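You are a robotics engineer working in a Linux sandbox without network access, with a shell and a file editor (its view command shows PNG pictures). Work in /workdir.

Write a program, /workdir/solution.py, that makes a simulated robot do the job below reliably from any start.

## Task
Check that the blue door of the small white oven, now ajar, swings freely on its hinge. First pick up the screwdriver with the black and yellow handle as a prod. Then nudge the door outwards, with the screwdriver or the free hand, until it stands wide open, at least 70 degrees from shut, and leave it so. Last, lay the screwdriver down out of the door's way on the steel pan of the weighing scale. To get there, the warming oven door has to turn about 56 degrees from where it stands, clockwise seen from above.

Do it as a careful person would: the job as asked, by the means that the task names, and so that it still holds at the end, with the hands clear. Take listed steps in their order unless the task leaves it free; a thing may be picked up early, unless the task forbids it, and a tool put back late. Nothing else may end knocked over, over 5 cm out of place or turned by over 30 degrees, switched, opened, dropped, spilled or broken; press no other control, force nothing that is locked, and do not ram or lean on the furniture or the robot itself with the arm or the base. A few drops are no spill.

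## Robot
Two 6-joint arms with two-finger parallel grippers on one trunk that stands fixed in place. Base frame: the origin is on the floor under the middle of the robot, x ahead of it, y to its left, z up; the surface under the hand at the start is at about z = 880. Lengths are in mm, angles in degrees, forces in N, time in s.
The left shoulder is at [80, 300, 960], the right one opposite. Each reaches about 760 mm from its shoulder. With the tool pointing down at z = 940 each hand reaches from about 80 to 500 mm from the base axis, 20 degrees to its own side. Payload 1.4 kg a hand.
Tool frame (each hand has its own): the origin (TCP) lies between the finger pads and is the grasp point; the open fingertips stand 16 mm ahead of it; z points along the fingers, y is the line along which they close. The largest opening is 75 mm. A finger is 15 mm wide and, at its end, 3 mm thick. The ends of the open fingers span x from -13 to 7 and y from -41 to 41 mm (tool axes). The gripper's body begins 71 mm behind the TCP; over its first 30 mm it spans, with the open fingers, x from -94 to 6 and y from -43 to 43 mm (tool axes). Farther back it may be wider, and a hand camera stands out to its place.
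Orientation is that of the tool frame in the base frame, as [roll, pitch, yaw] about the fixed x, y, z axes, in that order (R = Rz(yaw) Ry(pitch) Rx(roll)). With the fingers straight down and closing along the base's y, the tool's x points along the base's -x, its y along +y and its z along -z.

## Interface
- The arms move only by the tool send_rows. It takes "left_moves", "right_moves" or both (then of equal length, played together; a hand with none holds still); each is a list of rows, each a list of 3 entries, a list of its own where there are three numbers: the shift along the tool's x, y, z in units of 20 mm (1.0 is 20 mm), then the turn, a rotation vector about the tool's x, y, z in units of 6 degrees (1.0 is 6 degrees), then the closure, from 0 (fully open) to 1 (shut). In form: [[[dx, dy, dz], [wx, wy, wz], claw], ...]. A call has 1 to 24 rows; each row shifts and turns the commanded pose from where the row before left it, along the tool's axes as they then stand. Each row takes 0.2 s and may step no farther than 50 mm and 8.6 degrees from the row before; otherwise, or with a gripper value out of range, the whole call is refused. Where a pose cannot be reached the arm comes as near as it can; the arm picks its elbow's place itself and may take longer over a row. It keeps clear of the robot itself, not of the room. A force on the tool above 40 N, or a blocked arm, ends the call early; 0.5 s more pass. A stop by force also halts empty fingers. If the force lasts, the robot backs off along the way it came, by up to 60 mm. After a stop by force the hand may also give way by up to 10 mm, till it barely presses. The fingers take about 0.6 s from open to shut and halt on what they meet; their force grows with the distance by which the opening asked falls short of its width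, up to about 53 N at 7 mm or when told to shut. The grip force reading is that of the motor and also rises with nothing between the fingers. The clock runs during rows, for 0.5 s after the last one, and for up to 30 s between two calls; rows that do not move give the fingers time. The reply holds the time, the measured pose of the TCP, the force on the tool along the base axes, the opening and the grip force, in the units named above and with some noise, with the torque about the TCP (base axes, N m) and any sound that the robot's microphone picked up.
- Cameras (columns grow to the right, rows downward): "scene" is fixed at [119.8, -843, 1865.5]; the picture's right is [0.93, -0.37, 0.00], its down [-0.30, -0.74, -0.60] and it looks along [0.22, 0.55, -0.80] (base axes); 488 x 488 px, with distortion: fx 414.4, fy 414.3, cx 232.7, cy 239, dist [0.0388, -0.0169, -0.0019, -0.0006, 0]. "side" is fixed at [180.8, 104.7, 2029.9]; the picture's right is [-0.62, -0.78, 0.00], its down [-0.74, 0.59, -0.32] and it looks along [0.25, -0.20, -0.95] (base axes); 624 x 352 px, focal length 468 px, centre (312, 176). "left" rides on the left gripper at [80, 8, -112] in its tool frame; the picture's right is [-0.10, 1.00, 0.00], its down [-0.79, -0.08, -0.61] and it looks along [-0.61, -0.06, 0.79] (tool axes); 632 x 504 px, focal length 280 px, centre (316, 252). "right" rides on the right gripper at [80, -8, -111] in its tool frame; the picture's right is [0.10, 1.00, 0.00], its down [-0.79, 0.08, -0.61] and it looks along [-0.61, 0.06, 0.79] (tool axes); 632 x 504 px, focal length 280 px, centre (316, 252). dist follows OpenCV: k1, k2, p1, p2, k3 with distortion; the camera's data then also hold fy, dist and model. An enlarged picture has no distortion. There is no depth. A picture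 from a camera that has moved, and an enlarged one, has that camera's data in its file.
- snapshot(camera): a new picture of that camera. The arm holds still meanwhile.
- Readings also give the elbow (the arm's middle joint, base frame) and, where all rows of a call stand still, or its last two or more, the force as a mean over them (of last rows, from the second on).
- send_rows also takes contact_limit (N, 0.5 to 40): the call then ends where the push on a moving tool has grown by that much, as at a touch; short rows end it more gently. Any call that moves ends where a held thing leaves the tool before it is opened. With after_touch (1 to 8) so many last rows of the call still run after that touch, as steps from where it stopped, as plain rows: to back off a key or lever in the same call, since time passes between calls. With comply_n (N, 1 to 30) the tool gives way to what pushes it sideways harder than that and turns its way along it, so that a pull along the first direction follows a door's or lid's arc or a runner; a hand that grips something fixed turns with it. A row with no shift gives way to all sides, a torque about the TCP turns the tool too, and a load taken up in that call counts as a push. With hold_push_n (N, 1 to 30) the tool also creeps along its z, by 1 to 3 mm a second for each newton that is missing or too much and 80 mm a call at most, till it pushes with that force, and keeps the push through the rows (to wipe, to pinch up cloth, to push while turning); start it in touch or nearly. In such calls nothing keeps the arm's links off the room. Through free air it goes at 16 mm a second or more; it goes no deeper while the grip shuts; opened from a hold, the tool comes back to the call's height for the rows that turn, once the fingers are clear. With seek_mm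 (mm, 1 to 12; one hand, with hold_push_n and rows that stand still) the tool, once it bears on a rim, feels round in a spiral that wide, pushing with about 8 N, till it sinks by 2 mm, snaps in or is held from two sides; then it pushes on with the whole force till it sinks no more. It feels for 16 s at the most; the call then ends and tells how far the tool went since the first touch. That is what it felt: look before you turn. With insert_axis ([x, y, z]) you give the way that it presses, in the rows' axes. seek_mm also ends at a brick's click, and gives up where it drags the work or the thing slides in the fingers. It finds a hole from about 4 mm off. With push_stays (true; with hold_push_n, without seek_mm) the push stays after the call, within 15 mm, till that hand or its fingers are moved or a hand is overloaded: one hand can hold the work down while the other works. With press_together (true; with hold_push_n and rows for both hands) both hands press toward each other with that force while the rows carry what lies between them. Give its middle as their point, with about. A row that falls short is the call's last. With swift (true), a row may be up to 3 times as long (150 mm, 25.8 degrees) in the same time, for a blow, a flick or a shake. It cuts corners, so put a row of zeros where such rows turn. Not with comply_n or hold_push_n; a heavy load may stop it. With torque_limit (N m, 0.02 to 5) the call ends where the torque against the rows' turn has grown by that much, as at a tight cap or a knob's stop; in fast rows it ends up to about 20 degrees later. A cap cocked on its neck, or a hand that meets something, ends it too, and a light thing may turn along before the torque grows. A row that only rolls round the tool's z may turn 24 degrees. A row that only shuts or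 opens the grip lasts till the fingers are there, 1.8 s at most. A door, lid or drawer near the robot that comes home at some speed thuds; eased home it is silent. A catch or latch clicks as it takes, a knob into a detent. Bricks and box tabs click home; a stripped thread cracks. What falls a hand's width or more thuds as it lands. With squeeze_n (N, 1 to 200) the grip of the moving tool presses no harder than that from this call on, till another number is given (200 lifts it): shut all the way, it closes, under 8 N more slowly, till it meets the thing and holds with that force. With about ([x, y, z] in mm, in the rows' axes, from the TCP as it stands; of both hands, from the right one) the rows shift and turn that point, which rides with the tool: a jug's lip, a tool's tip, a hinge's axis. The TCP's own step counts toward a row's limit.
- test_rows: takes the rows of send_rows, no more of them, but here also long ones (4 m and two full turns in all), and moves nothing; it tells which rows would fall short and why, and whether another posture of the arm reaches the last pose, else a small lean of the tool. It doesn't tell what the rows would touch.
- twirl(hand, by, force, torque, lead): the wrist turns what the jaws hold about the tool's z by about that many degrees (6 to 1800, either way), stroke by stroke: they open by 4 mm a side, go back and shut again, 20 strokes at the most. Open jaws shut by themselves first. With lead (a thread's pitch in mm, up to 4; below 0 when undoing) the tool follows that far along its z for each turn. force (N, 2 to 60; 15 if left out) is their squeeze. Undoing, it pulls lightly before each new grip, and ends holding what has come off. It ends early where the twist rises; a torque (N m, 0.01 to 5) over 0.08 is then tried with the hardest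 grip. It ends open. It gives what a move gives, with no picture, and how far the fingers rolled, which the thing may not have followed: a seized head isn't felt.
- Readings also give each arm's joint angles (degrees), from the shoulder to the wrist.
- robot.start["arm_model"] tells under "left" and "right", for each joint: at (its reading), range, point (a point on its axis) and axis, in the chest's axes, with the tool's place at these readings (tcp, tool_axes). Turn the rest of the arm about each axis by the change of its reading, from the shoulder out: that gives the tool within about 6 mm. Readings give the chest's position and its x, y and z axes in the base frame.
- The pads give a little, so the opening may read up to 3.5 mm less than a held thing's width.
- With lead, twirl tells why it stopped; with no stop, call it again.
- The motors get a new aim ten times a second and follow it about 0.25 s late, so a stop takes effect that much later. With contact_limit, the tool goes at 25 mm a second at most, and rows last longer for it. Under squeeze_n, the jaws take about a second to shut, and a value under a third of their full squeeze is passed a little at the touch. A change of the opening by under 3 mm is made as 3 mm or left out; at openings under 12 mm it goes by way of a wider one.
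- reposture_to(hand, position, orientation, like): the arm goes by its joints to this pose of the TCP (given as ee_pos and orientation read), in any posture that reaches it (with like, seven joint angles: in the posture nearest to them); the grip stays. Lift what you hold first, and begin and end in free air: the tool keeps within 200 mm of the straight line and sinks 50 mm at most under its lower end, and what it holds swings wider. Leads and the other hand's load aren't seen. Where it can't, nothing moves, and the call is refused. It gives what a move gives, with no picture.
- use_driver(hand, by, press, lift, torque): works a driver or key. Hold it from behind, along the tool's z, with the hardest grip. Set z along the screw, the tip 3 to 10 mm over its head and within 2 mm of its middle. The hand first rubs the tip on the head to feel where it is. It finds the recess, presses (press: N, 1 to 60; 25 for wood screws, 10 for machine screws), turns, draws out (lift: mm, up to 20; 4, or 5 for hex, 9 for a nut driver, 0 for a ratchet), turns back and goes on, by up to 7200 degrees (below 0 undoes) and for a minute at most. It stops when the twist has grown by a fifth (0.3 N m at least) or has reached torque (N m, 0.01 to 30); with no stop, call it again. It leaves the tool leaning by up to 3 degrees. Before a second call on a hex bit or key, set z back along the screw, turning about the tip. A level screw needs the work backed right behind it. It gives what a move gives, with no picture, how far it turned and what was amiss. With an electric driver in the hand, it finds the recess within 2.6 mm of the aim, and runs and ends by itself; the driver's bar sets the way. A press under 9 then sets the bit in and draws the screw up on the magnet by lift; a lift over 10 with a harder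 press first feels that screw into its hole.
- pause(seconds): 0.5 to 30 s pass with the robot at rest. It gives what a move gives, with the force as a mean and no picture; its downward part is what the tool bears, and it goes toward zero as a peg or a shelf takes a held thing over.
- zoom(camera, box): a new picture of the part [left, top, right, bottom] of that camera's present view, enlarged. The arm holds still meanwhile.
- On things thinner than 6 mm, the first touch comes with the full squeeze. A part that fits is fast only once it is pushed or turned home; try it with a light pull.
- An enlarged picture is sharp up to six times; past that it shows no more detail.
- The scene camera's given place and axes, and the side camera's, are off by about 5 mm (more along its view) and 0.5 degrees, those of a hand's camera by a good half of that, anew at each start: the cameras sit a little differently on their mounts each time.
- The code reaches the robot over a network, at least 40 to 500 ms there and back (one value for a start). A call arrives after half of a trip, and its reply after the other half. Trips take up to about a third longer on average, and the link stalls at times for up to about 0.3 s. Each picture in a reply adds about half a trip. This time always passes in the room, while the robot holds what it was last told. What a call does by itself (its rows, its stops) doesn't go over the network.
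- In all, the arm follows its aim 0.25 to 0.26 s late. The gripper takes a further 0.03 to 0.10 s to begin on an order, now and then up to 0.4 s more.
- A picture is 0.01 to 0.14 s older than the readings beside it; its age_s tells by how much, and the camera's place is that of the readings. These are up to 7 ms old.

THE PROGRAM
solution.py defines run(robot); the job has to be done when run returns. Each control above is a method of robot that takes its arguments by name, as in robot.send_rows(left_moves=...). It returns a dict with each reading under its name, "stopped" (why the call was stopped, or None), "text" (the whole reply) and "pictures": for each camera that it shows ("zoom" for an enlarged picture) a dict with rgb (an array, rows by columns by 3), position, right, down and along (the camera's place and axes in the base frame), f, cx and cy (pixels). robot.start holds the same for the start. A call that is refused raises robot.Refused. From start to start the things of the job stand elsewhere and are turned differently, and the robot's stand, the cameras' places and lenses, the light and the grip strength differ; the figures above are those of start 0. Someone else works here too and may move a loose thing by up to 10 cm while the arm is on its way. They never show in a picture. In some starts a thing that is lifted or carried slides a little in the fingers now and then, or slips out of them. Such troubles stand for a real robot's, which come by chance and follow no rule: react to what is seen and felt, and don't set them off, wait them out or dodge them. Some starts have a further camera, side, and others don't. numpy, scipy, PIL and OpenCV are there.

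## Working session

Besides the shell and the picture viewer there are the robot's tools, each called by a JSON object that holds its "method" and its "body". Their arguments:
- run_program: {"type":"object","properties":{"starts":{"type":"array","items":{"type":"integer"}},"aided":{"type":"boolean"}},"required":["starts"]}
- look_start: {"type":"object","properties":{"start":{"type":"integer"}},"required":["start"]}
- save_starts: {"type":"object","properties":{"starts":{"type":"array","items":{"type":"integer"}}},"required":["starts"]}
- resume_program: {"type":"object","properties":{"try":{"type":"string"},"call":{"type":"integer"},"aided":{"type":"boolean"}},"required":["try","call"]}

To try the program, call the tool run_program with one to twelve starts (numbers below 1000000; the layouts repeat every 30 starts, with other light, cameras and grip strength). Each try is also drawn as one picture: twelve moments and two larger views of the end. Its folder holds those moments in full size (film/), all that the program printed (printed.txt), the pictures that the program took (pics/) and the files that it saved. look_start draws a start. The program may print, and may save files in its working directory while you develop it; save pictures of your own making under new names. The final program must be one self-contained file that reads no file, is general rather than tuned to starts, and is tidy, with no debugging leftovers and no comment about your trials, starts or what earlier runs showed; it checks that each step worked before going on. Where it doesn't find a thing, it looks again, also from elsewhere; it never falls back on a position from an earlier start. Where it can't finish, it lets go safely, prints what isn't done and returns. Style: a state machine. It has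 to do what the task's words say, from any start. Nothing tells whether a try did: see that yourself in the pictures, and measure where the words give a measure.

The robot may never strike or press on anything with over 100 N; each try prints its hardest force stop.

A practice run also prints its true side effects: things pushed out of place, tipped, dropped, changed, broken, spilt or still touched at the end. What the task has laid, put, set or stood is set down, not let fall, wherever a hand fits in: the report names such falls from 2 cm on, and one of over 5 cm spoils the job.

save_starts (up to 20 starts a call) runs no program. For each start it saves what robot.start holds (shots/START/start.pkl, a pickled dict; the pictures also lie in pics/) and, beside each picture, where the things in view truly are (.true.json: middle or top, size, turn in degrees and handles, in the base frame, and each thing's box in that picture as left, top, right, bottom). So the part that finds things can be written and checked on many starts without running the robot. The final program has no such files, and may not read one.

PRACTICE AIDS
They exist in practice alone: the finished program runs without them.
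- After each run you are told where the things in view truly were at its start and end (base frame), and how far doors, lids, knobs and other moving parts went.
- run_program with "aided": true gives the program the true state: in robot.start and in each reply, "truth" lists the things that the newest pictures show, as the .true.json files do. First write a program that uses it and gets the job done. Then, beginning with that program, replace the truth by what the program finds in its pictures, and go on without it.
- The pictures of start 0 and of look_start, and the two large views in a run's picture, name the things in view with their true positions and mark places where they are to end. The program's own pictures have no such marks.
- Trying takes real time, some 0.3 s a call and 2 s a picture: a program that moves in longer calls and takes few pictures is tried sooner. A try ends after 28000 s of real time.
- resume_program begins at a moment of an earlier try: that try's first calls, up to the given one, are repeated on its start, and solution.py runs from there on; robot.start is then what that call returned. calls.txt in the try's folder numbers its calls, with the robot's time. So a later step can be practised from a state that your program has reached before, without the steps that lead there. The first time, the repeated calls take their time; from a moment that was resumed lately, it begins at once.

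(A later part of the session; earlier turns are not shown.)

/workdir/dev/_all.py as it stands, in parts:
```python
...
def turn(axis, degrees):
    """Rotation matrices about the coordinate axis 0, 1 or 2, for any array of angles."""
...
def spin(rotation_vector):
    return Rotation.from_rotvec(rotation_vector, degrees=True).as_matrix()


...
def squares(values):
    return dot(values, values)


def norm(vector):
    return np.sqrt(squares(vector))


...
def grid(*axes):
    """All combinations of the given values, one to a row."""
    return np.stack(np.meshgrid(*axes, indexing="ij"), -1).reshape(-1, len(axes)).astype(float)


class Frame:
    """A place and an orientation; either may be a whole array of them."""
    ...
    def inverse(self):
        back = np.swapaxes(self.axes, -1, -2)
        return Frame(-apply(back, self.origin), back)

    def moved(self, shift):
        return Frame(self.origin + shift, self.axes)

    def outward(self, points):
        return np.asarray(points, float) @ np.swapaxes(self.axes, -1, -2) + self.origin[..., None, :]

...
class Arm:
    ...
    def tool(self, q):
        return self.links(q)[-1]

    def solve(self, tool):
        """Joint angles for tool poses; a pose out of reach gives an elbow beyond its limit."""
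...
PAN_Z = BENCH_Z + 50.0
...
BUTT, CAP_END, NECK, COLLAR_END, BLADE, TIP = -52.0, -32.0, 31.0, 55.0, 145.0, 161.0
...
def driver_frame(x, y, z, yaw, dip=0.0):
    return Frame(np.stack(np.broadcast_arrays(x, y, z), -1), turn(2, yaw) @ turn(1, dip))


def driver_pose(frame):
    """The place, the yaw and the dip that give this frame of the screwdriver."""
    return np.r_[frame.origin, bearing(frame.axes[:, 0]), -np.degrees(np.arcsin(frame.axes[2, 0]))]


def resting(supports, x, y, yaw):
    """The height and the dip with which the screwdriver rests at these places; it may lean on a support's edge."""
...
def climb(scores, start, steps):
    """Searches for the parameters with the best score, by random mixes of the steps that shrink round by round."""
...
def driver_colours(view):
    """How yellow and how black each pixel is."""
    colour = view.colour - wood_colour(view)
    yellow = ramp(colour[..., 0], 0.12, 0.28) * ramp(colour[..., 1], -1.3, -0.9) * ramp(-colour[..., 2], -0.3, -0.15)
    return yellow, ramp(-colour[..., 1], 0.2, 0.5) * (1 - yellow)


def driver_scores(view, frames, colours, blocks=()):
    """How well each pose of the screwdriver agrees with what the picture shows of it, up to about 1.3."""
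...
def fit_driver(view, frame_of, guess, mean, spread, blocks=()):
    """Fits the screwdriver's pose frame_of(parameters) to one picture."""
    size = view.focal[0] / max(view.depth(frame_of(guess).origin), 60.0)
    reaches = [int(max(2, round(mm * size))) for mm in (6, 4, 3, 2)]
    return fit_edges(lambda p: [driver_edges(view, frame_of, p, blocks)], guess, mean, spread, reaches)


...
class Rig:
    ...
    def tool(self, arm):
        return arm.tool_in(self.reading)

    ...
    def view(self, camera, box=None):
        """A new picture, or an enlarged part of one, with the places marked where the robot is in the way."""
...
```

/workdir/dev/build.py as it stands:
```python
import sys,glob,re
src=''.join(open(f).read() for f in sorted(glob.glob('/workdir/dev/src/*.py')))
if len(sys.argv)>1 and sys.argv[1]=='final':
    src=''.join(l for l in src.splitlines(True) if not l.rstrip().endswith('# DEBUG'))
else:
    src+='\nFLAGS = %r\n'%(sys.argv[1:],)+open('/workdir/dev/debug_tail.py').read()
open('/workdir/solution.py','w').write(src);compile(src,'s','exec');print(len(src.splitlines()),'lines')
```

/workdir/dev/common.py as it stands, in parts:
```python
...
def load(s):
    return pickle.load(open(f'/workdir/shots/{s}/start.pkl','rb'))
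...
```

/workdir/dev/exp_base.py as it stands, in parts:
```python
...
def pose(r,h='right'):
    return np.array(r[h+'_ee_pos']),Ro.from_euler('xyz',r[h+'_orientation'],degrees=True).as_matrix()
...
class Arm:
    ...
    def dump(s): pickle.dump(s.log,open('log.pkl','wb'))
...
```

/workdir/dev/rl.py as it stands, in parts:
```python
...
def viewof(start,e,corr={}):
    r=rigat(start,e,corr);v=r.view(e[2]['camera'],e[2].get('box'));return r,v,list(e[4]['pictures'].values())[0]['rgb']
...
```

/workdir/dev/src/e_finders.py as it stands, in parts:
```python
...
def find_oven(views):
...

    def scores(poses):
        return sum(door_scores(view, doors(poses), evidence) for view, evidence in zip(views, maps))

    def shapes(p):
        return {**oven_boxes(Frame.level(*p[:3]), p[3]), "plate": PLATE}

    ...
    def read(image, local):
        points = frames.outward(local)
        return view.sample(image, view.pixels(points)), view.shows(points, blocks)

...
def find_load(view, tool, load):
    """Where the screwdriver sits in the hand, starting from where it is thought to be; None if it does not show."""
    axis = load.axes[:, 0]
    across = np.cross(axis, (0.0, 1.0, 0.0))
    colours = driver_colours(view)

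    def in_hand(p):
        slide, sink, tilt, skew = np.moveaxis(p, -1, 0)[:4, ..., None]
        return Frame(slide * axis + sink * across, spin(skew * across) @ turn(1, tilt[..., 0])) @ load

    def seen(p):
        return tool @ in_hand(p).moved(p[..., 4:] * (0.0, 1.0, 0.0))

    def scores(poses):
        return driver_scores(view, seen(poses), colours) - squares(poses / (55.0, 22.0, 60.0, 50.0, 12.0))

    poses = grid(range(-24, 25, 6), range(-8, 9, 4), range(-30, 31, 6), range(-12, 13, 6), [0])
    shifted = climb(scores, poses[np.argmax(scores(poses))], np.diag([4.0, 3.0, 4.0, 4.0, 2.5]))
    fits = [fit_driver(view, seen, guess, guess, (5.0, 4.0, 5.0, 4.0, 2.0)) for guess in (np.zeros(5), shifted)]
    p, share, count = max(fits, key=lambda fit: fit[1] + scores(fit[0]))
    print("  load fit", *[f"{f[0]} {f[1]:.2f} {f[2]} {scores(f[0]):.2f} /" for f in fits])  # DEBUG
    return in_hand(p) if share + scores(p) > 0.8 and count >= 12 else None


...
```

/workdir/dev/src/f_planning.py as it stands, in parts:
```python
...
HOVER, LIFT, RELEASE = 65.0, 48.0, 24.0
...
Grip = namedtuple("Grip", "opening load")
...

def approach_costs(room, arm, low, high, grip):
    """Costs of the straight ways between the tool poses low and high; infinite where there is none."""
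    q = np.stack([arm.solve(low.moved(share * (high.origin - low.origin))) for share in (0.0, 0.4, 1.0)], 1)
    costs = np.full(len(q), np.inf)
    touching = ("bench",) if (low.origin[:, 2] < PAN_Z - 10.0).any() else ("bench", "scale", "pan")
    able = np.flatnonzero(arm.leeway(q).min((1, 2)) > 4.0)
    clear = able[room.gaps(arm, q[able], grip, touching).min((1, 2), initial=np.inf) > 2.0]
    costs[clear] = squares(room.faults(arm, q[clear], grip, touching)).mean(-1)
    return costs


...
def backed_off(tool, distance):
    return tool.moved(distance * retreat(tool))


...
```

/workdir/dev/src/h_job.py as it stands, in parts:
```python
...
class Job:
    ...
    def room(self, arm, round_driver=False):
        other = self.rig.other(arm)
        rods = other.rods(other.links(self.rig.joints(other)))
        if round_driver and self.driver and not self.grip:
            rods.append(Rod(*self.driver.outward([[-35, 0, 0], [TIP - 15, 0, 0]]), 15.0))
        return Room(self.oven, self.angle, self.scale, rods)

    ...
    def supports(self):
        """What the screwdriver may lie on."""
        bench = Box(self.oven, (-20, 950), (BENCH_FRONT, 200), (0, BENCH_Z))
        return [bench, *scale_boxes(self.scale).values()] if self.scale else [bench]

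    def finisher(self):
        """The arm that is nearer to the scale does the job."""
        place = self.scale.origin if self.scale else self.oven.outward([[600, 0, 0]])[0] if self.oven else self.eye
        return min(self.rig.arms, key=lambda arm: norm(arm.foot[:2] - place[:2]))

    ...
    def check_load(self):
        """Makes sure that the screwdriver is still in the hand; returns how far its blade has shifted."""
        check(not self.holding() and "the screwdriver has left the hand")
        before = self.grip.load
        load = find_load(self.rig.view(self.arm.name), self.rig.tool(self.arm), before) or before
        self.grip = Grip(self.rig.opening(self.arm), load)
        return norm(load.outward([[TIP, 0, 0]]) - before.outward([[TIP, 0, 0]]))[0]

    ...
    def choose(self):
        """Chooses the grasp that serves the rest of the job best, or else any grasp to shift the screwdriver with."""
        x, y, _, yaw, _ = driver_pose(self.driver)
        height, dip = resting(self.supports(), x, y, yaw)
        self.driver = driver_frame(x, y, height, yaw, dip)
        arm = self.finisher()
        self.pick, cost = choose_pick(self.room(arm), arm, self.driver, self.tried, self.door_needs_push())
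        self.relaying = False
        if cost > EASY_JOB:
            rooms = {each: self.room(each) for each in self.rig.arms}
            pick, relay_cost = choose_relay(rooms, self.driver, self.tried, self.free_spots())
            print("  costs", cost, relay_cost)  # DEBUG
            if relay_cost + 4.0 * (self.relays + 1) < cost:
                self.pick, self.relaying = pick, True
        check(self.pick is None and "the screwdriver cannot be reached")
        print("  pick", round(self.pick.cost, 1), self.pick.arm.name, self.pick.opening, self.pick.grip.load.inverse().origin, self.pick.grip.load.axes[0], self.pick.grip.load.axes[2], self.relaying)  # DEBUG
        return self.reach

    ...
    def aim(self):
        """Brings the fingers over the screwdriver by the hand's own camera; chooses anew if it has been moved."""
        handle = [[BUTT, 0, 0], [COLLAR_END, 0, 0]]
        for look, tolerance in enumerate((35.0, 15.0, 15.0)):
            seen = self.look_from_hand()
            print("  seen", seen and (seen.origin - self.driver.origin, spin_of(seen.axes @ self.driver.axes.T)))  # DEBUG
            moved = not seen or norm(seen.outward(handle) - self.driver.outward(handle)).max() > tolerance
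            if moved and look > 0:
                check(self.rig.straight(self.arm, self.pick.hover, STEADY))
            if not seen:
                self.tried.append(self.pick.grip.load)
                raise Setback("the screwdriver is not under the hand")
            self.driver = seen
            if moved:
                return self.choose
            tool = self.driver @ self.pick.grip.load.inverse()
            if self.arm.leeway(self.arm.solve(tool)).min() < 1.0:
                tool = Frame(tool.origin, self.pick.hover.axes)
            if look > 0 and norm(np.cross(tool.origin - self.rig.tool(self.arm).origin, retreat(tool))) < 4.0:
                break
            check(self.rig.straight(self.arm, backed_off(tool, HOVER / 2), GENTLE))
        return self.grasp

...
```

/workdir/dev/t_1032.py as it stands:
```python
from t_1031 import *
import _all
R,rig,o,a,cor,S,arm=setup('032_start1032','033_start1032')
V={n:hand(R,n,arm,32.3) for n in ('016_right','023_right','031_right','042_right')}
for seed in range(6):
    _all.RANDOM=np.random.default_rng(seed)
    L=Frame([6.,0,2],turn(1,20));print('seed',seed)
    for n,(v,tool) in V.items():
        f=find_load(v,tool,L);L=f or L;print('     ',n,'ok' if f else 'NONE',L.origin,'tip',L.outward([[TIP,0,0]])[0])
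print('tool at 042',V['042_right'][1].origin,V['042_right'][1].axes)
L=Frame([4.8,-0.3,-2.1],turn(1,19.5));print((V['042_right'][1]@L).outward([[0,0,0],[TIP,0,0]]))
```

```bash
cd /workdir/dev; cat src/g_rig.py; cat debug_tail.py; cat rl.py lib.py; ls ../runs | tail -50
```

```text
# --------------------------------------------------------------------------- driving the robot

ROWS_PER_CALL = 22
BRISK, STEADY, GENTLE = 38.0, 26.0, 10.0  # mm a row
TOUCH_N, SETTLE_N, DOOR_PUSH_N = 2.0, 6.0, 20.0


class Setback(Exception):
    """A step has not gone as planned."""


class Rig:
    """The robot's controls and its latest readings."""

    def __init__(self, robot):
        self.robot, self.reading = robot, robot.start
        self.arms = [Arm(name, robot.start) for name in ("right", "left")]
        self.fixed_cameras = [name for name in ("scene", "side") if name in robot.start["pictures"]]
        self.corrections = {}
        self.closure = {arm: 0.0 for arm in self.arms}

    def other(self, arm):
        return self.arms[1 - self.arms.index(arm)]

    def joints(self, arm):
        return arm.joints_in(self.reading)

    def tool(self, arm):
        return arm.tool_in(self.reading)

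    def opening(self, arm):
        return float(self.reading[arm.name + "_grip_width"])

    def view(self, camera, box=None):
        """A new picture, or an enlarged part of one, with the places marked where the robot is in the way."""
        if box is None:
            picture = self.robot.snapshot(camera=camera)["pictures"][camera]
        else:
            picture = self.robot.zoom(camera=camera, box=[int(side) for side in box])["pictures"]["zoom"]
        view = View(picture, self.corrections.get(camera, BASE))
        view.cover(MAST[:, :3], MAST[:, 3])
        for arm in self.arms:
            parts = arm.parts(arm.links(arm.solve(self.tool(arm))), self.opening(arm))
            if camera == arm.name:
                centres, radii = join({name: parts[name] for name in ("hand", "fingers")})
                view.cover(centres, radii + 1.5)
            else:
                parts["column"] = arm.foot + np.outer((-80, -40, 0, 50), UP), np.full(4, 46.0)
                centres, radii = join(parts)
                view.cover(centres, radii + 6.0)
        return view

    def rows(self, arm, tools):
        steps = tools[:-1].inverse() @ tools[1:]
        return [[(shift / 20.0).tolist(), (rotation / 6.0).tolist(), self.closure[arm]]
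                for shift, rotation in zip(steps.origin, spin_of(steps.axes))]

    def send(self, arm, rows, **options):
        """Plays the rows; returns why they were stopped, or None."""
        self.reading = self.robot.send_rows(**{arm.name + "_moves": rows}, **options)
        return self.reading["stopped"]

    def can_follow(self, arm, path):
        tools = arm.tool(resample(path, np.linspace(0, len(path) - 1, 25)))
        return "would fall short" not in self.robot.test_rows(**{arm.name + "_moves": self.rows(arm, tools)})["text"]

    def follow(self, arm, path, pace, **options):
        """Moves through the postures of a path, easing in and out; returns why it was stopped, or None.

        Each call's rows are reckoned from the measured pose, which takes out the joints' sag.
        """
        while True:
            path = subdivide(np.vstack([self.joints(arm), path]), 8)
            tools = arm.tool(path)
            steps = tools[:-1].inverse() @ tools[1:]
            lengths = np.maximum(norm(steps.origin), 5.0 * norm(spin_of(steps.axes)))
            effort = np.r_[0.0, np.cumsum(lengths / pace + 1e-9)]
            calls = np.ceil(1.2 * effort[-1] / ROWS_PER_CALL)
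            time = np.linspace(0.0, 1.0, int(np.ceil(1.2 * effort[-1] / calls)) + 1)
            places = np.interp(effort[-1] / calls * (time - 0.03 * np.sin(2 * np.pi * time)), effort, range(len(path)))
            tools = arm.tool(resample(path, places))
            tools.origin[0], tools.axes[0] = self.tool(arm).origin, self.tool(arm).axes
            stopped = self.send(arm, self.rows(arm, tools), **options)
            if stopped:
                return stopped
            miss = tools[-1].inverse() @ self.tool(arm)
            print("  miss", self.tool(arm).origin - tools.origin[-1], spin_of(miss.axes), "F", self.reading[arm.name + "_ft_force"], "w", self.opening(arm), "t", self.reading["t"])  # DEBUG
            if norm(miss.origin) > 45.0 or norm(spin_of(miss.axes)) > 10.0:
                return "the hand did not arrive"
            if calls == 1:
                return None
            path = path[int(places[-1]) + 1:][::-8][::-1]

    def straight(self, arm, goal, pace):
        """Moves the tool to a pose on a straight line, in two goes if friction holds it back; returns any trouble."""
        share = np.linspace(0.0, 1.0, 6)[1:, None]
        for _ in range(2):
            now = self.tool(arm)
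            turns = spin(share * spin_of(goal.axes @ now.axes.T))
            path = arm.solve(Frame(now.origin + share * (goal.origin - now.origin), turns @ now.axes))
            trouble = self.follow(arm, np.clip(path, arm.low, arm.high), pace)
            if trouble or norm(self.tool(arm).origin - goal.origin) < 4.0:
                break
        return trouble

    def stay(self, arm, count, **options):
        return self.send(arm, [[[0.0, 0.0, 0.0], [0.0, 0.0, 0.0], self.closure[arm]]] * count, **options)

    def touch(self, arm, way, force):
        """Lets the tool creep along this way, for some 60 mm at most, until it bears on something."""
        return self.stay(arm, 18, hold_push_n=force, insert_axis=(way @ self.tool(arm).axes).tolist())

    def set_opening(self, arm, opening):
        self.closure[arm] = float(np.clip(1.0 - opening / FULL_OPENING, 0.0, 1.0))
        self.stay(arm, 2)




import pickle as _pk
np.set_printoptions(precision=1, suppress=True, linewidth=200)
class _Proxy:
    def __init__(s, robot, out):
        s._r = robot; s.start = robot.start; s.Refused = robot.Refused; s.log = []; s.last = {k: v for k, v in robot.start.items() if k != 'pictures'}; s.n = 0; s.out = out
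        if 'noside' in FLAGS: s.start = {**robot.start, 'pictures': {k: v for k, v in robot.start['pictures'].items() if k != 'side'}}
        s.rng = np.random.default_rng(int(abs(robot.start['pictures']['scene']['position'][0]) * 1000))
        drops = [f[5:] for f in FLAGS if f.startswith('drop:')]
        s.drop = drops[s.rng.integers(len(drops))] if drops else None
    def state(s):
        return [l[7:] for l in s.out.getvalue().splitlines() if l.startswith('State')][-1]
    def dropping(s, kw):
        key = [k for k in kw if k.endswith('_moves')][0]; rows = kw[key]
        name, lo, hi = s.drop.split(':')
        if s.state() != name or len(rows) < 5 or rows[0][2] < 0.99: return None
        j = max(1, int(len(rows) * s.rng.uniform(float(lo), float(hi)))); z = [0., 0., 0.]
        if float(lo) > 2:
            t = s.job.rig.tool(s.job.arm); far = []
            for row in rows:
                t = t @ Frame(np.array(row[0]) * 20, spin(np.array(row[1]) * 6)); far.append(norm((t.origin - s.job.scale.origin)[:2]))
            if 'far' not in s.__dict__: s.far = s.rng.uniform(float(lo), float(hi))
            if min(far) > s.far: return None
            j = int(np.argmax(np.array(far) < s.far)) + 1
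        s.drop = None
        s._r.send_rows(**{key: rows[:j]})
        r = s._r.send_rows(**{key: [[z, z, 0.3]] * 3})
        print('Setback: TEST DROP in', name, j, len(rows), r[key[:-6] + '_ee_pos'])
        s._r.pause(seconds=1.0)
        r = s._r.send_rows(**{key: [[z, z, 1.0]] * 3})
        return {**r, 'stopped': 'test drop'}
    def __getattr__(s, name):
        f = getattr(s._r, name)
        def call(**kw):
            s.n += 1
            r = (name == 'send_rows' and s.drop and s.dropping(kw)) or f(**kw)
            if name in ('snapshot', 'zoom'): s.log.append((s.n, name, kw, s.last, r))
            elif name == 'test_rows':
                if 'fall short' in r['text']: print('  test', r['text'][:300])
            else:
                s.last = r
                if r['stopped'] or 'reach' in r['text'] or 'sound' in r['text'] or 'heard' in r['text']: print('  call', s.n, 'stopped', r['stopped'], '|', [l for l in r['text'].split('\n') if not l.startswith(('left_', 'right_', 'chest', 't:'))])
            return r
        return call
_LOADS = []; _find_load = find_load
def find_load(view, tool, load):
    r = _find_load(view, tool, load)
    _LOADS.append((len(_P[0].log) - 1, (load.origin, load.axes), r and (r.origin, r.axes)))
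    return r
_P = []
def run(robot):
    import contextlib, io
    out = io.StringIO(); p = _Proxy(robot, out); _P[:] = [p]; _LOADS.clear()
    try:
        with contextlib.redirect_stdout(out):
            p.job = Job(p)
            if 'giveup' in FLAGS:
                def push(): p.job.setbacks = 99; raise Setback('TEST give up')
                def relay(): raise Setback('TEST no relay')
                p.job.push = push
                if p.rng.random() < 0.5 or 'norelay' in FLAGS: p.job.relay = relay
            p.job.run()
    finally:
        _pk.dump((robot.start, p.log), open('log.pkl', 'wb'))
        _pk.dump(_LOADS, open('loads.pkl', 'wb'))
        open('debug.txt', 'w').write(out.getvalue())
        L = out.getvalue().splitlines()
        print(' '.join(l[7:] for l in L if l.startswith('State'))[:600])
        print('\n'.join(l[:100] for l in L if l.startswith(('Setback', 'Not done')))[:700])
from lib import *
import sys
def runlog(name):
    d=sorted(glob.glob(f'/workdir/runs/{name}*'))[-1] if not os.path.isdir('/workdir/runs/'+name) else '/workdir/runs/'+name
    return pickle.load(open(d+'/log.pkl','rb'))
class Fake:
    def __init__(s,start,entry): s.start=start;s.e=entry
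    def snapshot(s,camera): return s.e[4]
    def zoom(s,camera,box): return s.e[4]
def rigat(start,e,corr={}):
    r=Rig(Fake(start,e));r.reading=e[3];r.corrections=corr;return r
def viewof(start,e,corr={}):
    r=rigat(start,e,corr);v=r.view(e[2]['camera'],e[2].get('box'));return r,v,list(e[4]['pictures'].values())[0]['rgb']
def overlay(v,rgb,f=None,k=1):
    im=(rgb*(0.75+0.25*v.open[...,None])).astype(np.uint8).copy()
    im[(cv2.morphologyEx(v.open,cv2.MORPH_GRADIENT,np.ones((2,2)))>0)]=(0,255,255)
    im=cv2.resize(im,None,fx=k,fy=k,interpolation=cv2.INTER_CUBIC)
    if f is not None:
        for u in driver_edges(v,lambda p:f,None).locate(None): cv2.circle(im,tuple(int(x) for x in np.round((u+.5)*k-.5)),2,(255,0,255),-1)
    return im
import glob,os
from common import *
def source(upto='z'):
    return ''.join(open(f).read() for f in sorted(glob.glob('/workdir/dev/src/*.py')) if os.path.basename(f)[0]<=upto)
_s=source();open('/workdir/dev/_all.py','w').write(_s)
from _all import *
np.set_printoptions(precision=1,suppress=True,linewidth=200)
028_start323
028_start324
028_start325
028_start326
028_start327
028_start328
028_start329
029_start1000
029_start1001
029_start1002
029_start1003
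029_start1004
029_start1005
029_start1006
029_start1007
029_start1008
029_start1009
029_start1010
029_start1011
030_start1012
030_start1013
030_start1014
030_start1015
030_start1016
030_start1017
030_start1018
030_start1019
030_start1020
031_start1021
031_start1022
031_start1023
031_start1024
031_start1025
031_start1026
031_start1027
031_start1028
031_start1029
032_start1030
032_start1031
032_start1032
032_start1033
032_start1034
032_start1035
032_start1036
032_start1037
032_start1038
032_start1039
033_start1031
033_start1032
033_start1037
```

```bash
cd /workdir/dev; cp -r src src_v4; nproc; ls ../runs/*/loads.pkl | wc -l; ls ../runs/*/loads.pkl | cut -d/ -f3 | cut -d_ -f1 | uniq -c
cat > t_loads.py <<'EOF'
from rl import *
import _all, multiprocessing as mp
def fits_of(view,tool,load):
    axis = load.axes[:, 0]
    across = np.cross(axis, (0.0, 1.0, 0.0))
    colours = driver_colours(view)
    def in_hand(p):
        slide, sink, tilt, skew = np.moveaxis(p, -1, 0)[:4, ..., None]
        return Frame(slide * axis + sink * across, spin(skew * across) @ turn(1, tilt[..., 0])) @ load
    def seen(p): return tool @ in_hand(p).moved(p[..., 4:] * (0.0, 1.0, 0.0))
    def raw(p): return driver_scores(view, seen(p), colours)
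    def pen(p): return squares(p / (55.0, 22.0, 60.0, 50.0, 12.0))
    def scores(p): return raw(p)-pen(p)
    poses = grid(range(-24, 25, 6), range(-8, 9, 4), range(-30, 31, 6), range(-12, 13, 6), [0])
    shifted = climb(scores, poses[np.argmax(scores(poses))], np.diag([4.0, 3.0, 4.0, 4.0, 2.5]))
    fits = [fit_driver(view, seen, guess, guess, (5.0, 4.0, 5.0, 4.0, 2.0)) for guess in (np.zeros(5), shifted)]
    return [(p,share,count,float(raw(p)),float(pen(p)),float(norm(in_hand(p).outward([[TIP,0,0]])-load.outward([[TIP,0,0]]))[0])) for p,share,count in fits]
def one(d):
    try:
        start,log=pickle.load(open(d+'/log.pkl','rb'));L=pickle.load(open(d+'/loads.pkl','rb'))
    except Exception as e: return []
    out=[]
    for i,l,r in L:
        e=log[i]
        if e[2].get('camera') not in ('left','right'): continue
        rig,v,rgb=viewof(start,e);arm=[a for a in rig.arms if a.name==e[2]['camera']][0]
        out.append((os.path.basename(d),i,fits_of(v,rig.tool(arm),Frame(*l))))
    return out
if __name__=='__main__':
    ds=sorted(os.path.dirname(f) for f in glob.glob('/workdir/runs/*/loads.pkl'))
    with mp.Pool(4) as P: R=sum(P.map(one,ds),[])
    pickle.dump(R,open('loadfits.pkl','wb'));print(len(R))
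EOF
time OMP_NUM_THREADS=1 python3 t_loads.py
```

```text
2
37
      2 023
      1 024
      1 025
     12 026
      9 027
      9 028
      3 033
163
real	0m7.784s
user	0m14.290s
sys	0m0.571s
```

```bash
cd /workdir/dev; python3 - <<'EOF'
import pickle,numpy as np
np.set_printoptions(precision=1,suppress=True,linewidth=200)
R=pickle.load(open('loadfits.pkl','rb'))
rows=[]
for d,i,F in R:
    b=max(F,key=lambda f:f[1]+f[3]-f[4]); o=[f for f in F if f is not b][0]
    rows.append((b[1]+b[3]-b[4],d,i,b,o))
rows.sort(key=lambda r:r[0])
for t,d,i,b,o in rows[:32]:
    print(f"{t:.2f} {d} {i:2d} share {b[1]:.2f} n {b[2]} raw {b[3]:.2f} pen {b[4]:.2f} tip {b[5]:.0f} p {b[0]} | other {o[1]:.2f} {o[3]:.2f} {o[4]:.2f} tip {o[5]:.0f}")
print(np.percentile([r[0] for r in rows],[10,25,50,75,90]))
print('big')
for t,d,i,b,o in rows:
    if b[5]>22: print(f"{t:.2f} {d} {i:2d} share {b[1]:.2f} n {b[2]} raw {b[3]:.2f} pen {b[4]:.2f} tip {b[5]:.0f} p {b[0]} | other {o[1]:.2f} {o[3]:.2f} {o[4]:.2f} tip {o[5]:.0f}")
EOF
OMP_NUM_THREADS=1 python3 t_1032.py | head -60
```

```text
0.92 028_start323 12 share 0.46 n 101 raw 0.48 pen 0.01 tip 3 p [-0.4  2.2 -0.   0.8  0.4] | other 0.12 0.63 0.08 tip 26
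0.99 028_start323  6 share 0.48 n 87 raw 0.57 pen 0.06 tip 4 p [-0.6 -0.3 -0.5  1.4 -3. ] | other 0.48 0.52 0.07 tip 11
0.99 026_start305 18 share 0.42 n 96 raw 0.59 pen 0.01 tip 5 p [ 3.7 -1.6 -1.6  0.2  0.6] | other 0.37 0.57 0.01 tip 4
1.03 026_start305 15 share 0.44 n 102 raw 0.60 pen 0.02 tip 9 p [-0.1 -0.5  2.8 -1.2  1.3] | other 0.42 0.63 0.02 tip 9
1.04 028_start324 20 share 0.51 n 76 raw 0.53 pen 0.00 tip 2 p [ 1.4 -0.4 -0.1 -0.6 -0. ] | other 0.49 0.51 0.00 tip 2
1.06 028_start323  9 share 0.51 n 86 raw 0.59 pen 0.04 tip 5 p [-0.7 -0.6  0.8 -1.2 -2.4] | other 0.47 0.58 0.04 tip 5
1.11 028_start324  5 share 0.52 n 61 raw 0.63 pen 0.05 tip 9 p [ 4.9 -3.1 -0.6  2.8  1.5] | other 0.44 0.55 0.01 tip 14
1.14 028_start323  5 share 0.45 n 94 raw 0.70 pen 0.00 tip 6 p [ 0.9  0.1  0.4 -1.9 -0.6] | other 0.45 0.58 0.01 tip 6
1.15 033_start1032  8 share 0.55 n 76 raw 0.64 pen 0.04 tip 12 p [ 3.3 -2.6  2.9  0.8 -1.5] | other 0.51 0.65 0.03 tip 12
1.16 028_start324 23 share 0.55 n 74 raw 0.61 pen 0.00 tip 4 p [ 1.9 -0.7  0.8  0.6 -0.2] | other 0.57 0.59 0.01 tip 5
1.17 028_start328 20 share 0.47 n 75 raw 0.72 pen 0.02 tip 12 p [-2.5  2.5 -3.2  0.4 -0.4] | other 0.45 0.73 0.02 tip 12
1.18 033_start1032 11 share 0.52 n 77 raw 0.69 pen 0.04 tip 16 p [-4.3 -0.4 -4.1  3.5 -1.8] | other 0.51 0.67 0.02 tip 13
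1.19 028_start321  4 share 0.57 n 67 raw 0.66 pen 0.04 tip 10 p [ 9.7 -0.9 -0.  -0.8 -0.9] | other 0.43 0.64 0.02 tip 8
1.19 028_start321  5 share 0.54 n 69 raw 0.66 pen 0.01 tip 3 p [-0.2 -0.6 -1.1  0.6 -0.9] | other 0.50 0.66 0.01 tip 3
1.20 028_start324  6 share 0.56 n 61 raw 0.66 pen 0.02 tip 3 p [-1.6 -0.4 -0.8  0.3  1.6] | other 0.52 0.66 0.01 tip 2
1.20 033_start1031  8 share 0.52 n 77 raw 0.70 pen 0.02 tip 4 p [ 2.2 -1.2  0.5 -0.6  1.5] | other 0.59 0.59 0.01 tip 3
1.22 026_start303  5 share 0.51 n 106 raw 0.86 pen 0.15 tip 33 p [-8.9 -7.1  7.8  0.3  0. ] | other 0.07 -0.18 0.01 tip 3
1.22 026_start310  9 share 0.63 n 76 raw 0.61 pen 0.02 tip 7 p [ 1.7 -2.6  1.2 -0.9 -0.9] | other 0.60 0.58 0.02 tip 7
1.23 028_start324 12 share 0.61 n 75 raw 0.63 pen 0.01 tip 9 p [ 4.1 -1.1  1.6 -2.1  0.4] | other 0.61 0.61 0.01 tip 9
1.25 028_start321 11 share 0.64 n 83 raw 0.61 pen 0.00 tip 2 p [ 0.3 -0.6  0.  -0.5  0.3] | other 0.60 0.61 0.00 tip 2
1.26 033_start1032  5 share 0.53 n 76 raw 0.76 pen 0.02 tip 3 p [ 1.1  1.5 -0.6 -0.2 -1.7] | other 0.53 0.73 0.01 tip 4
1.26 027_start312 11 share 0.59 n 78 raw 0.68 pen 0.00 tip 1 p [-1.4  0.7  0.3  0.1  0.3] | other 0.56 0.69 0.00 tip 2
1.27 033_start1032  4 share 0.66 n 80 raw 0.77 pen 0.16 tip 12 p [ 0.  -4.7 -0.9 -3.9 -4. ] | other 0.64 0.77 0.17 tip 12
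1.27 028_start321 14 share 0.68 n 84 raw 0.60 pen 0.01 tip 2 p [-1.4  0.8  0.3 -0.6  0.9] | other 0.68 0.59 0.01 tip 2
1.27 028_start322 17 share 0.53 n 77 raw 0.74 pen 0.01 tip 3 p [-1.6 -1.   0.5 -0.2 -0.9] | other 0.49 0.68 0.00 tip 5
1.29 023_start144 12 share 0.61 n 79 raw 0.72 pen 0.04 tip 23 p [ 0.4  1.1 -7.7 -0.1  1.8] | other 0.59 0.71 0.04 tip 22
1.29 026_start305 11 share 0.57 n 105 raw 0.90 pen 0.18 tip 15 p [-8.5 -8.6  1.5 -0.   0.7] | other 0.13 -0.29 0.03 tip 12
1.30 026_start305 12 share 0.57 n 107 raw 0.74 pen 0.02 tip 2 p [-0.6 -1.1  0.1  0.1  1.5] | other 0.59 0.71 0.02 tip 2
1.30 028_start328 14 share 0.54 n 74 raw 0.77 pen 0.01 tip 5 p [-0.1  0.   0.2  1.7  1. ] | other 0.54 0.76 0.01 tip 4
1.30 028_start324 19 share 0.57 n 75 raw 0.73 pen 0.00 tip 6 p [ 0.8 -0.6  1.  -1.6 -0. ] | other 0.54 0.74 0.00 tip 5
1.31 028_start326  4 share 0.52 n 95 raw 0.81 pen 0.02 tip 11 p [-3.2  1.6  1.9 -3.5  0.3] | other 0.50 0.77 0.01 tip 11
1.31 028_start324 26 share 0.55 n 74 raw 0.78 pen 0.02 tip 12 p [ 0.7  2.2 -3.4 -0.3 -1.1] | other 0.50 0.74 0.02 tip 6
[1.2 1.3 1.5 1.6 1.7]
big
1.22 026_start303  5 share 0.51 n 106 raw 0.86 pen 0.15 tip 33 p [-8.9 -7.1  7.8  0.3  0. ] | other 0.07 -0.18 0.01 tip 3
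1.29 023_start144 12 share 0.61 n 79 raw 0.72 pen 0.04 tip 23 p [ 0.4  1.1 -7.7 -0.1  1.8] | other 0.59 0.71 0.04 tip 22
1.41 033_start1031 11 share 0.80 n 76 raw 0.70 pen 0.09 tip 25 p [ 0.3  4.3 -6.9  0.2  2.3] | other 0.77 0.69 0.08 tip 23
1.57 027_start318 11 share 0.76 n 94 raw 0.96 pen 0.14 tip 29 p [-0.9  3.7 11.6  0.4  3.4] | other 0.64 0.91 0.10 tip 26
1.58 026_start311  5 share 0.75 n 83 raw 0.87 pen 0.03 tip 22 p [-0.3 -3.   6.2 -2.4 -0.5] | other 0.76 0.83 0.03 tip 24
1.61 028_start327  4 share 0.67 n 91 raw 0.98 pen 0.04 tip 33 p [-3.8  0.7 10.9  0.3 -0.6] | other 0.67 0.95 0.04 tip 32
seed 0
  load fit [ 0.4 -4.4 -0.8 -3.7 -3. ] 0.67 78 0.67 / [ 0.2 -4.3 -0.9 -3.8 -2.9] 0.67 78 0.67 /
      016_right ok [ 4.7 -0.3 -2. ] tip [156.6 -11.  -54.4]
  load fit [ 0.8  2.3 -1.2  3.2 -2.4] 0.14 80 -0.22 / [  3.1  14.3 -15.1  -0.5  -3. ] 0.65 71 0.14 /
      023_right NONE [ 4.7 -0.3 -2. ] tip [156.6 -11.  -54.4]
  load fit [-0.5  4.   6.6 -0.  -1.8] 0.32 75 -0.16 / [  2.2  13.7 -15.3   3.5  -2. ] 0.65 72 0.14 /
      031_right NONE [ 4.7 -0.3 -2. ] tip [156.6 -11.  -54.4]
  load fit [ 1.3  7.   3.6 -2.8 -0.4] 0.25 77 0.01 / [  1.9  14.1 -12.9   4.8  -2.4] 0.72 74 0.30 /
      042_right ok [11.4 -0.  11.7] tip [171.5   2.5  -5.5]
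seed 1
  load fit [ 0.4 -4.4 -0.8 -3.7 -3. ] 0.67 78 0.67 / [ 0.2 -4.3 -1.  -3.8 -2.9] 0.68 78 0.67 /
      016_right ok [ 4.7 -0.3 -2. ] tip [156.6 -11.  -54.4]
  load fit [ 1.2  2.4 -0.3  3.  -2.2] 0.14 80 -0.25 / [  3.4  14.  -14.8  -0.4  -3. ] 0.62 71 0.16 /
      023_right NONE [ 4.7 -0.3 -2. ] tip [156.6 -11.  -54.4]
  load fit [-0.5  4.4  5.9 -0.1 -2. ] 0.30 76 -0.16 / [  2.3  13.9 -14.7   3.1  -1.8] 0.61 72 0.14 /
      031_right NONE [ 4.7 -0.3 -2. ] tip [156.6 -11.  -54.4]
  load fit [ 1.4  7.   3.6 -2.9 -0.4] 0.23 77 0.01 / [  1.9  14.1 -13.    4.7  -2.3] 0.72 74 0.30 /
      042_right ok [11.4 -0.  11.8] tip [171.5   2.2  -5.1]
seed 2
  load fit [ 0.4 -4.4 -0.8 -3.7 -3. ] 0.67 78 0.67 / [ 0.3 -4.3 -0.9 -3.8 -2.9] 0.67 78 0.67 /
      016_right ok [ 4.7 -0.3 -2.1] tip [156.6 -10.9 -54.6]
  load fit [ 1.5  2.2 -0.6  3.4 -2.5] 0.16 81 -0.24 / [  3.3  14.1 -14.7  -0.4  -3. ] 0.62 71 0.15 /
      023_right NONE [ 4.7 -0.3 -2.1] tip [156.6 -10.9 -54.6]
  load fit [-0.5  4.4  6.  -0.  -2. ] 0.30 77 -0.16 / [  2.2  14.  -14.7   3.1  -1.7] 0.62 71 0.14 /
      031_right NONE [ 4.7 -0.3 -2.1] tip [156.6 -10.9 -54.6]
  load fit [ 1.1  7.2  4.3 -2.5 -0.8] 0.23 77 0.06 / [  1.8  14.1 -13.    4.7  -2.3] 0.72 74 0.30 /
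      042_right ok [11.4 -0.  11.8] tip [171.5   2.2  -5.5]
seed 3
  load fit [ 0.4 -4.4 -0.8 -3.7 -3. ] 0.67 78 0.67 / [ 0.2 -4.3 -0.9 -3.9 -2.9] 0.67 78 0.66 /
      016_right ok [ 4.8 -0.3 -2.2] tip [156.6 -10.8 -55. ]
  load fit [ 1.5  2.2 -0.5  3.3 -2.5] 0.16 81 -0.26 / [  3.   14.3 -15.2  -0.6  -3. ] 0.65 71 0.13 /
      023_right NONE [ 4.8 -0.3 -2.2] tip [156.6 -10.8 -55. ]
  load fit [-0.7  4.2  6.4 -0.1 -1.9] 0.32 76 -0.16 / [  2.   14.  -14.9   3.1  -1.8] 0.62 71 0.13 /
      031_right NONE [ 4.8 -0.3 -2.2] tip [156.6 -10.8 -55. ]
  load fit [ 0.8  4.9  7.4 -1.8 -0.5] 0.21 78 -0.16 / [  1.6  14.3 -13.2   4.7  -2.3] 0.72 74 0.28 /
      042_right ok [11.4  0.  12. ] tip [171.5   2.4  -4.8]
seed 4
  load fit [ 0.4 -4.4 -0.8 -3.7 -3. ] 0.67 78 0.67 / [ 0.3 -4.3 -0.9 -3.8 -2.9] 0.68 78 0.67 /
      016_right ok [ 4.8 -0.3 -2.1] tip [156.6 -11.1 -54.6]
  load fit [ 2.3  2.1  0.5  3.1 -2. ] 0.14 80 -0.26 / [  3.6  13.6 -14.7  -0.3  -3. ] 0.65 71 0.17 /
      023_right ok [12.9 -0.6 10.9] tip [173.  -12.   -1.4]
  load fit [-1.5  1.5 -1.   3.4 -2.2] 0.74 72 0.61 / [-1.5  1.5 -1.   3.5 -2.3] 0.71 73 0.62 /
      031_right ok [11.4  0.2 12.8] tip [172.1  -1.7   3.2]
  load fit [-0.5  1.4  0.7  1.4 -2.6] 0.84 73 0.76 / [-0.6  1.3  1.2  1.4 -2.6] 0.79 72 0.76 /
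      042_right ok [11.1  0.5 14. ] tip [171.6   2.6   2.5]
seed 5
  load fit [ 0.4 -4.4 -0.8 -3.7 -3. ] 0.67 78 0.67 / [ 0.2 -4.3 -0.9 -3.8 -2.9] 0.68 78 0.67 /
      016_right ok [ 4.7 -0.3 -2. ] tip [156.5 -11.1 -54.4]
  load fit [ 1.3  2.5 -0.5  3.3 -2.4] 0.15 81 -0.22 / [  3.3  14.  -15.1  -0.4  -3.1] 0.65 71 0.15 /
      023_right NONE [ 4.7 -0.3 -2. ] tip [156.5 -11.1 -54.4]
  load fit [-0.7  4.2  6.4 -0.  -1.9] 0.30 76 -0.16 / [  2.2  13.9 -15.2   3.7  -2.2] 0.63 71 0.15 /
      031_right NONE [ 4.7 -0.3 -2. ] tip [156.5 -11.1 -54.4]
  load fit [ 1.5  7.1  3.5 -2.7 -0.6] 0.23 78 0.03 / [  2.1  13.9 -12.7   4.8  -2.3] 0.71 73 0.31 /
      042_right ok [11.5 -0.  11.5] tip [171.5   2.2  -6.5]
tool at 042 [ 282.2 -669.6 1007.6] [[-0.   1.  -0.1]
 [ 0.9 -0.  -0.4]
 [-0.4 -0.1 -0.9]]
[[ 282.  -664.3 1007.7]
 [ 283.8 -503.5 1000.8]]
```

```bash
cd /workdir/dev; python3 - <<'EOF'
import re
def sub(f,a,b):
    s=open(f).read();assert s.count(a)==1,(f,a,s.count(a));open(f,'w').write(s.replace(a,b))
# in-hand fit
sub('src/e_finders.py','''    def scores(poses):
        return driver_scores(view, seen(poses), colours) - squares(poses / (55.0, 22.0, 60.0, 50.0, 12.0))

    poses = grid(range(-24, 25, 6), range(-8, 9, 4), range(-30, 31, 6), range(-12, 13, 6), [0])
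''','''    def likeness(poses):
        return driver_scores(view, seen(poses), colours)

    def scores(poses):
        return likeness(poses) - squares(poses / (55.0, 25.0, 60.0, 50.0, 12.0))

    poses = grid(range(-24, 25, 6), range(-12, 17, 4), range(-30, 31, 6), range(-12, 13, 6), [0])
''')
sub('src/e_finders.py','''    return in_hand(p) if share + scores(p) > 0.8 and count >= 12 else None''','''    return in_hand(p) if share + likeness(p) > 0.85 and count >= 12 else None''')
# clearance of the corrected approach
sub('src/f_planning.py','''def approach_costs(room, arm, low, high, grip):
    """Costs of the straight ways between the tool poses low and high; infinite where there is none."""
    q = np.stack([arm.solve(low.moved(share * (high.origin - low.origin))) for share in (0.0, 0.4, 1.0)], 1)
    costs = np.full(len(q), np.inf)
    touching = ("bench",) if (low.origin[:, 2] < PAN_Z - 10.0).any() else ("bench", "scale", "pan")
''','''def approach(arm, low, high):
    """Postures on the straight ways between the tool poses low and high, and what the fingertips may touch there."""
    q = np.stack([arm.solve(low.moved(share * (high.origin - low.origin))) for share in (0.0, 0.4, 1.0)], -2)
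    return q, ("bench",) if (low.origin[..., 2] < PAN_Z - 10.0).any() else ("bench", "scale", "pan")


def approach_costs(room, arm, low, high, grip):
    """Costs of the straight ways between the tool poses low and high; infinite where there is none."""
    q, touching = approach(arm, low, high)
    costs = np.full(len(q), np.inf)
''')
sub('src/h_job.py','''    def finisher(self):''','''    def at_rest(self, driver):
        """This pose of the screwdriver, with the height and the dip that its supports give it."""
        x, y, _, yaw, _ = driver_pose(driver)
        height, dip = resting(self.supports(), x, y, yaw)
        return driver_frame(x, y, height, yaw, dip)

    def pick_fits(self, driver):
        """Whether the chosen grasp still leaves room for the hand if the screwdriver lies in this pose."""
        tool = self.at_rest(driver) @ self.pick.grip.load.inverse()
        q, touching = approach(self.arm, tool, backed_off(tool, HOVER))
        gaps = self.room(self.arm).gaps(self.arm, q, Grip(self.pick.opening, None), touching)
        print("  pick gap", round(gaps.min()))  # DEBUG
        return gaps.min() > -4.0

    def finisher(self):''')
sub('src/h_job.py','''        x, y, _, yaw, _ = driver_pose(self.driver)
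        height, dip = resting(self.supports(), x, y, yaw)
        self.driver = driver_frame(x, y, height, yaw, dip)
        arm = self.finisher()
''','''        self.driver = self.at_rest(self.driver)
        arm = self.finisher()
''')
sub('src/h_job.py','''            moved = not seen or norm(seen.outward(handle) - self.driver.outward(handle)).max() > tolerance
            if moved and look > 0:
''','''            shift = norm(seen.outward(handle) - self.driver.outward(handle)).max() if seen else np.inf
            moved = shift > tolerance or not self.pick_fits(seen)
            if moved and look > 0:
''')
sub('src/h_job.py','''        load = find_load(self.rig.view(self.arm.name), self.rig.tool(self.arm), before) or before
''','''        looks = (find_load(self.rig.view(self.arm.name), self.rig.tool(self.arm), before) for _ in range(3))
        load = next(filter(None, looks), before)
''')
EOF
python3 -c "import lib"; OMP_NUM_THREADS=1 python3 t_1032.py | grep -v "load fit" | head -40; OMP_NUM_THREADS=1 python3 t_1031.py | head -14
```

```text
seed 0
      016_right ok [ 4.8 -0.3 -2.2] tip [156.6 -10.8 -55. ]
      023_right ok [13.  -0.6 10.9] tip [173.1 -11.6  -2. ]
      031_right ok [11.3  0.2 12.8] tip [172.   -1.4   2.8]
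      042_right ok [11.1  0.5 14. ] tip [171.6   2.5   2.4]
seed 1
      016_right ok [ 4.8 -0.3 -2.2] tip [156.6 -10.8 -55. ]
      023_right ok [12.8 -0.6 11.3] tip [172.9 -12.4  -0.4]
      031_right ok [11.4  0.3 12.7] tip [172.1  -1.7   3.1]
      042_right ok [11.1  0.5 14.1] tip [171.6   2.6   2.7]
seed 2
      016_right ok [ 4.8 -0.3 -2.2] tip [156.6 -10.8 -55. ]
      023_right ok [12.7 -0.6 11.6] tip [172.9 -12.4   0.2]
      031_right ok [11.4  0.3 12.8] tip [172.1  -1.7   3.3]
      042_right ok [11.1  0.5 14.1] tip [171.6   2.6   2.6]
seed 3
      016_right ok [ 4.8 -0.3 -2.2] tip [156.6 -10.8 -55. ]
      023_right ok [12.7 -0.6 11.6] tip [172.9 -12.4   0.1]
      031_right ok [11.2  0.3 13. ] tip [172.   -1.2   4.3]
      042_right ok [11.1  0.5 14.1] tip [171.7   2.7   2.9]
seed 4
      016_right ok [ 4.8 -0.3 -2.2] tip [156.6 -10.8 -55. ]
      023_right ok [12.8 -0.6 11.7] tip [173.  -12.5   0.8]
      031_right ok [11.4  0.3 12.8] tip [172.1  -1.7   3.3]
      042_right ok [11.1  0.6 14.1] tip [171.6   2.7   2.5]
seed 5
      016_right ok [ 4.8 -0.3 -2.2] tip [156.6 -10.8 -55. ]
      023_right ok [12.8 -0.6 11.4] tip [172.9 -12.3  -0.1]
      031_right ok [11.3  0.3 12.9] tip [172.   -1.4   3.8]
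      042_right ok [11.1  0.5 14.1] tip [171.6   2.6   2.5]
tool at 042 [ 282.2 -669.6 1007.6] [[-0.   1.  -0.1]
 [ 0.9 -0.  -0.4]
 [-0.4 -0.1 -0.9]]
[[ 282.  -664.3 1007.7]
 [ 283.8 -503.5 1000.8]]
007_right [ 577.4 -318.   911.7 -116.8    2.7] in oven [397.8 -83.5 911.7] tool [ 532.4 -278.1  967.4]
012_right [ 598.1 -339.3  909.  -119.     1.8] in oven [398.3 -53.8 909. ] tool [ 577.5 -295.   959.1]
019_scene [ 586.7 -346.3  895.3 -115.2    1.9] in oven [411.4 -56.9 895.3]
020_side [ 585.9 -345.   895.4 -115.9    0.4] in oven [411.  -58.4 895.4]
pick 5.787657197484663 11.970999454983 47.90526315789474 [ 576.6 -297.1  969.3] [[ 1.   0.  -0.2]
 [ 0.  -1.  -0.2]
 [-0.2  0.2 -1. ]]
planned [21, 15, 14, 12, 11]
007_right [24, 18, 13, 11, 10]
012_right [1, -6, -15, -19, -18]
019_scene [-5, -12, -13, -14, -16]
020_side [-3, -10, -11, -12, -14]
  load fit [ 0.4 -4.4 -0.8 -3.7 -3. ] 0.65 77 0.67 / [ 0.4 -4.4 -0.8 -3.9 -2.8] 0.65 77 0.68 /
016_right [ 4.8 -0.3 -2.2] [ 9.4 -0.7 -3.3] tip [156.5 -11.4 -54.9] [ 421.5 -411.3  938.1]
```

```bash
cd /workdir/dev; python3 build.py; cat show.py | head -30
```

```text
1790 lines
import sys,re
for n in sys.argv[1:]:
    print('==',n);out=''
    for l in open(f'/workdir/runs/{n}/debug.txt').read().splitlines():
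        l=re.sub(r'array\(|np.float64|\)','',l);l=re.sub(r' +',' ',l).replace('[ ','[').replace(' ,',',').strip()
        if l.startswith(('scale','hand found','door')): continue
        if l.startswith('miss'):
            v=[float(x) for x in re.findall(r'-?\d+\.?\d*',l)[:3]]
            if sum(x*x for x in v)<15**2: continue
        if l.startswith('call'):
            if 'stopped None' in l or 'as much as was asked' in l: continue
            l=l[:90]
        if l.startswith('State'): out+=' >'+l[7:]
        else: out+=('\n' if l.startswith(('pick','Setback')) else ' ; ')+l[:150]
    print(out)
```

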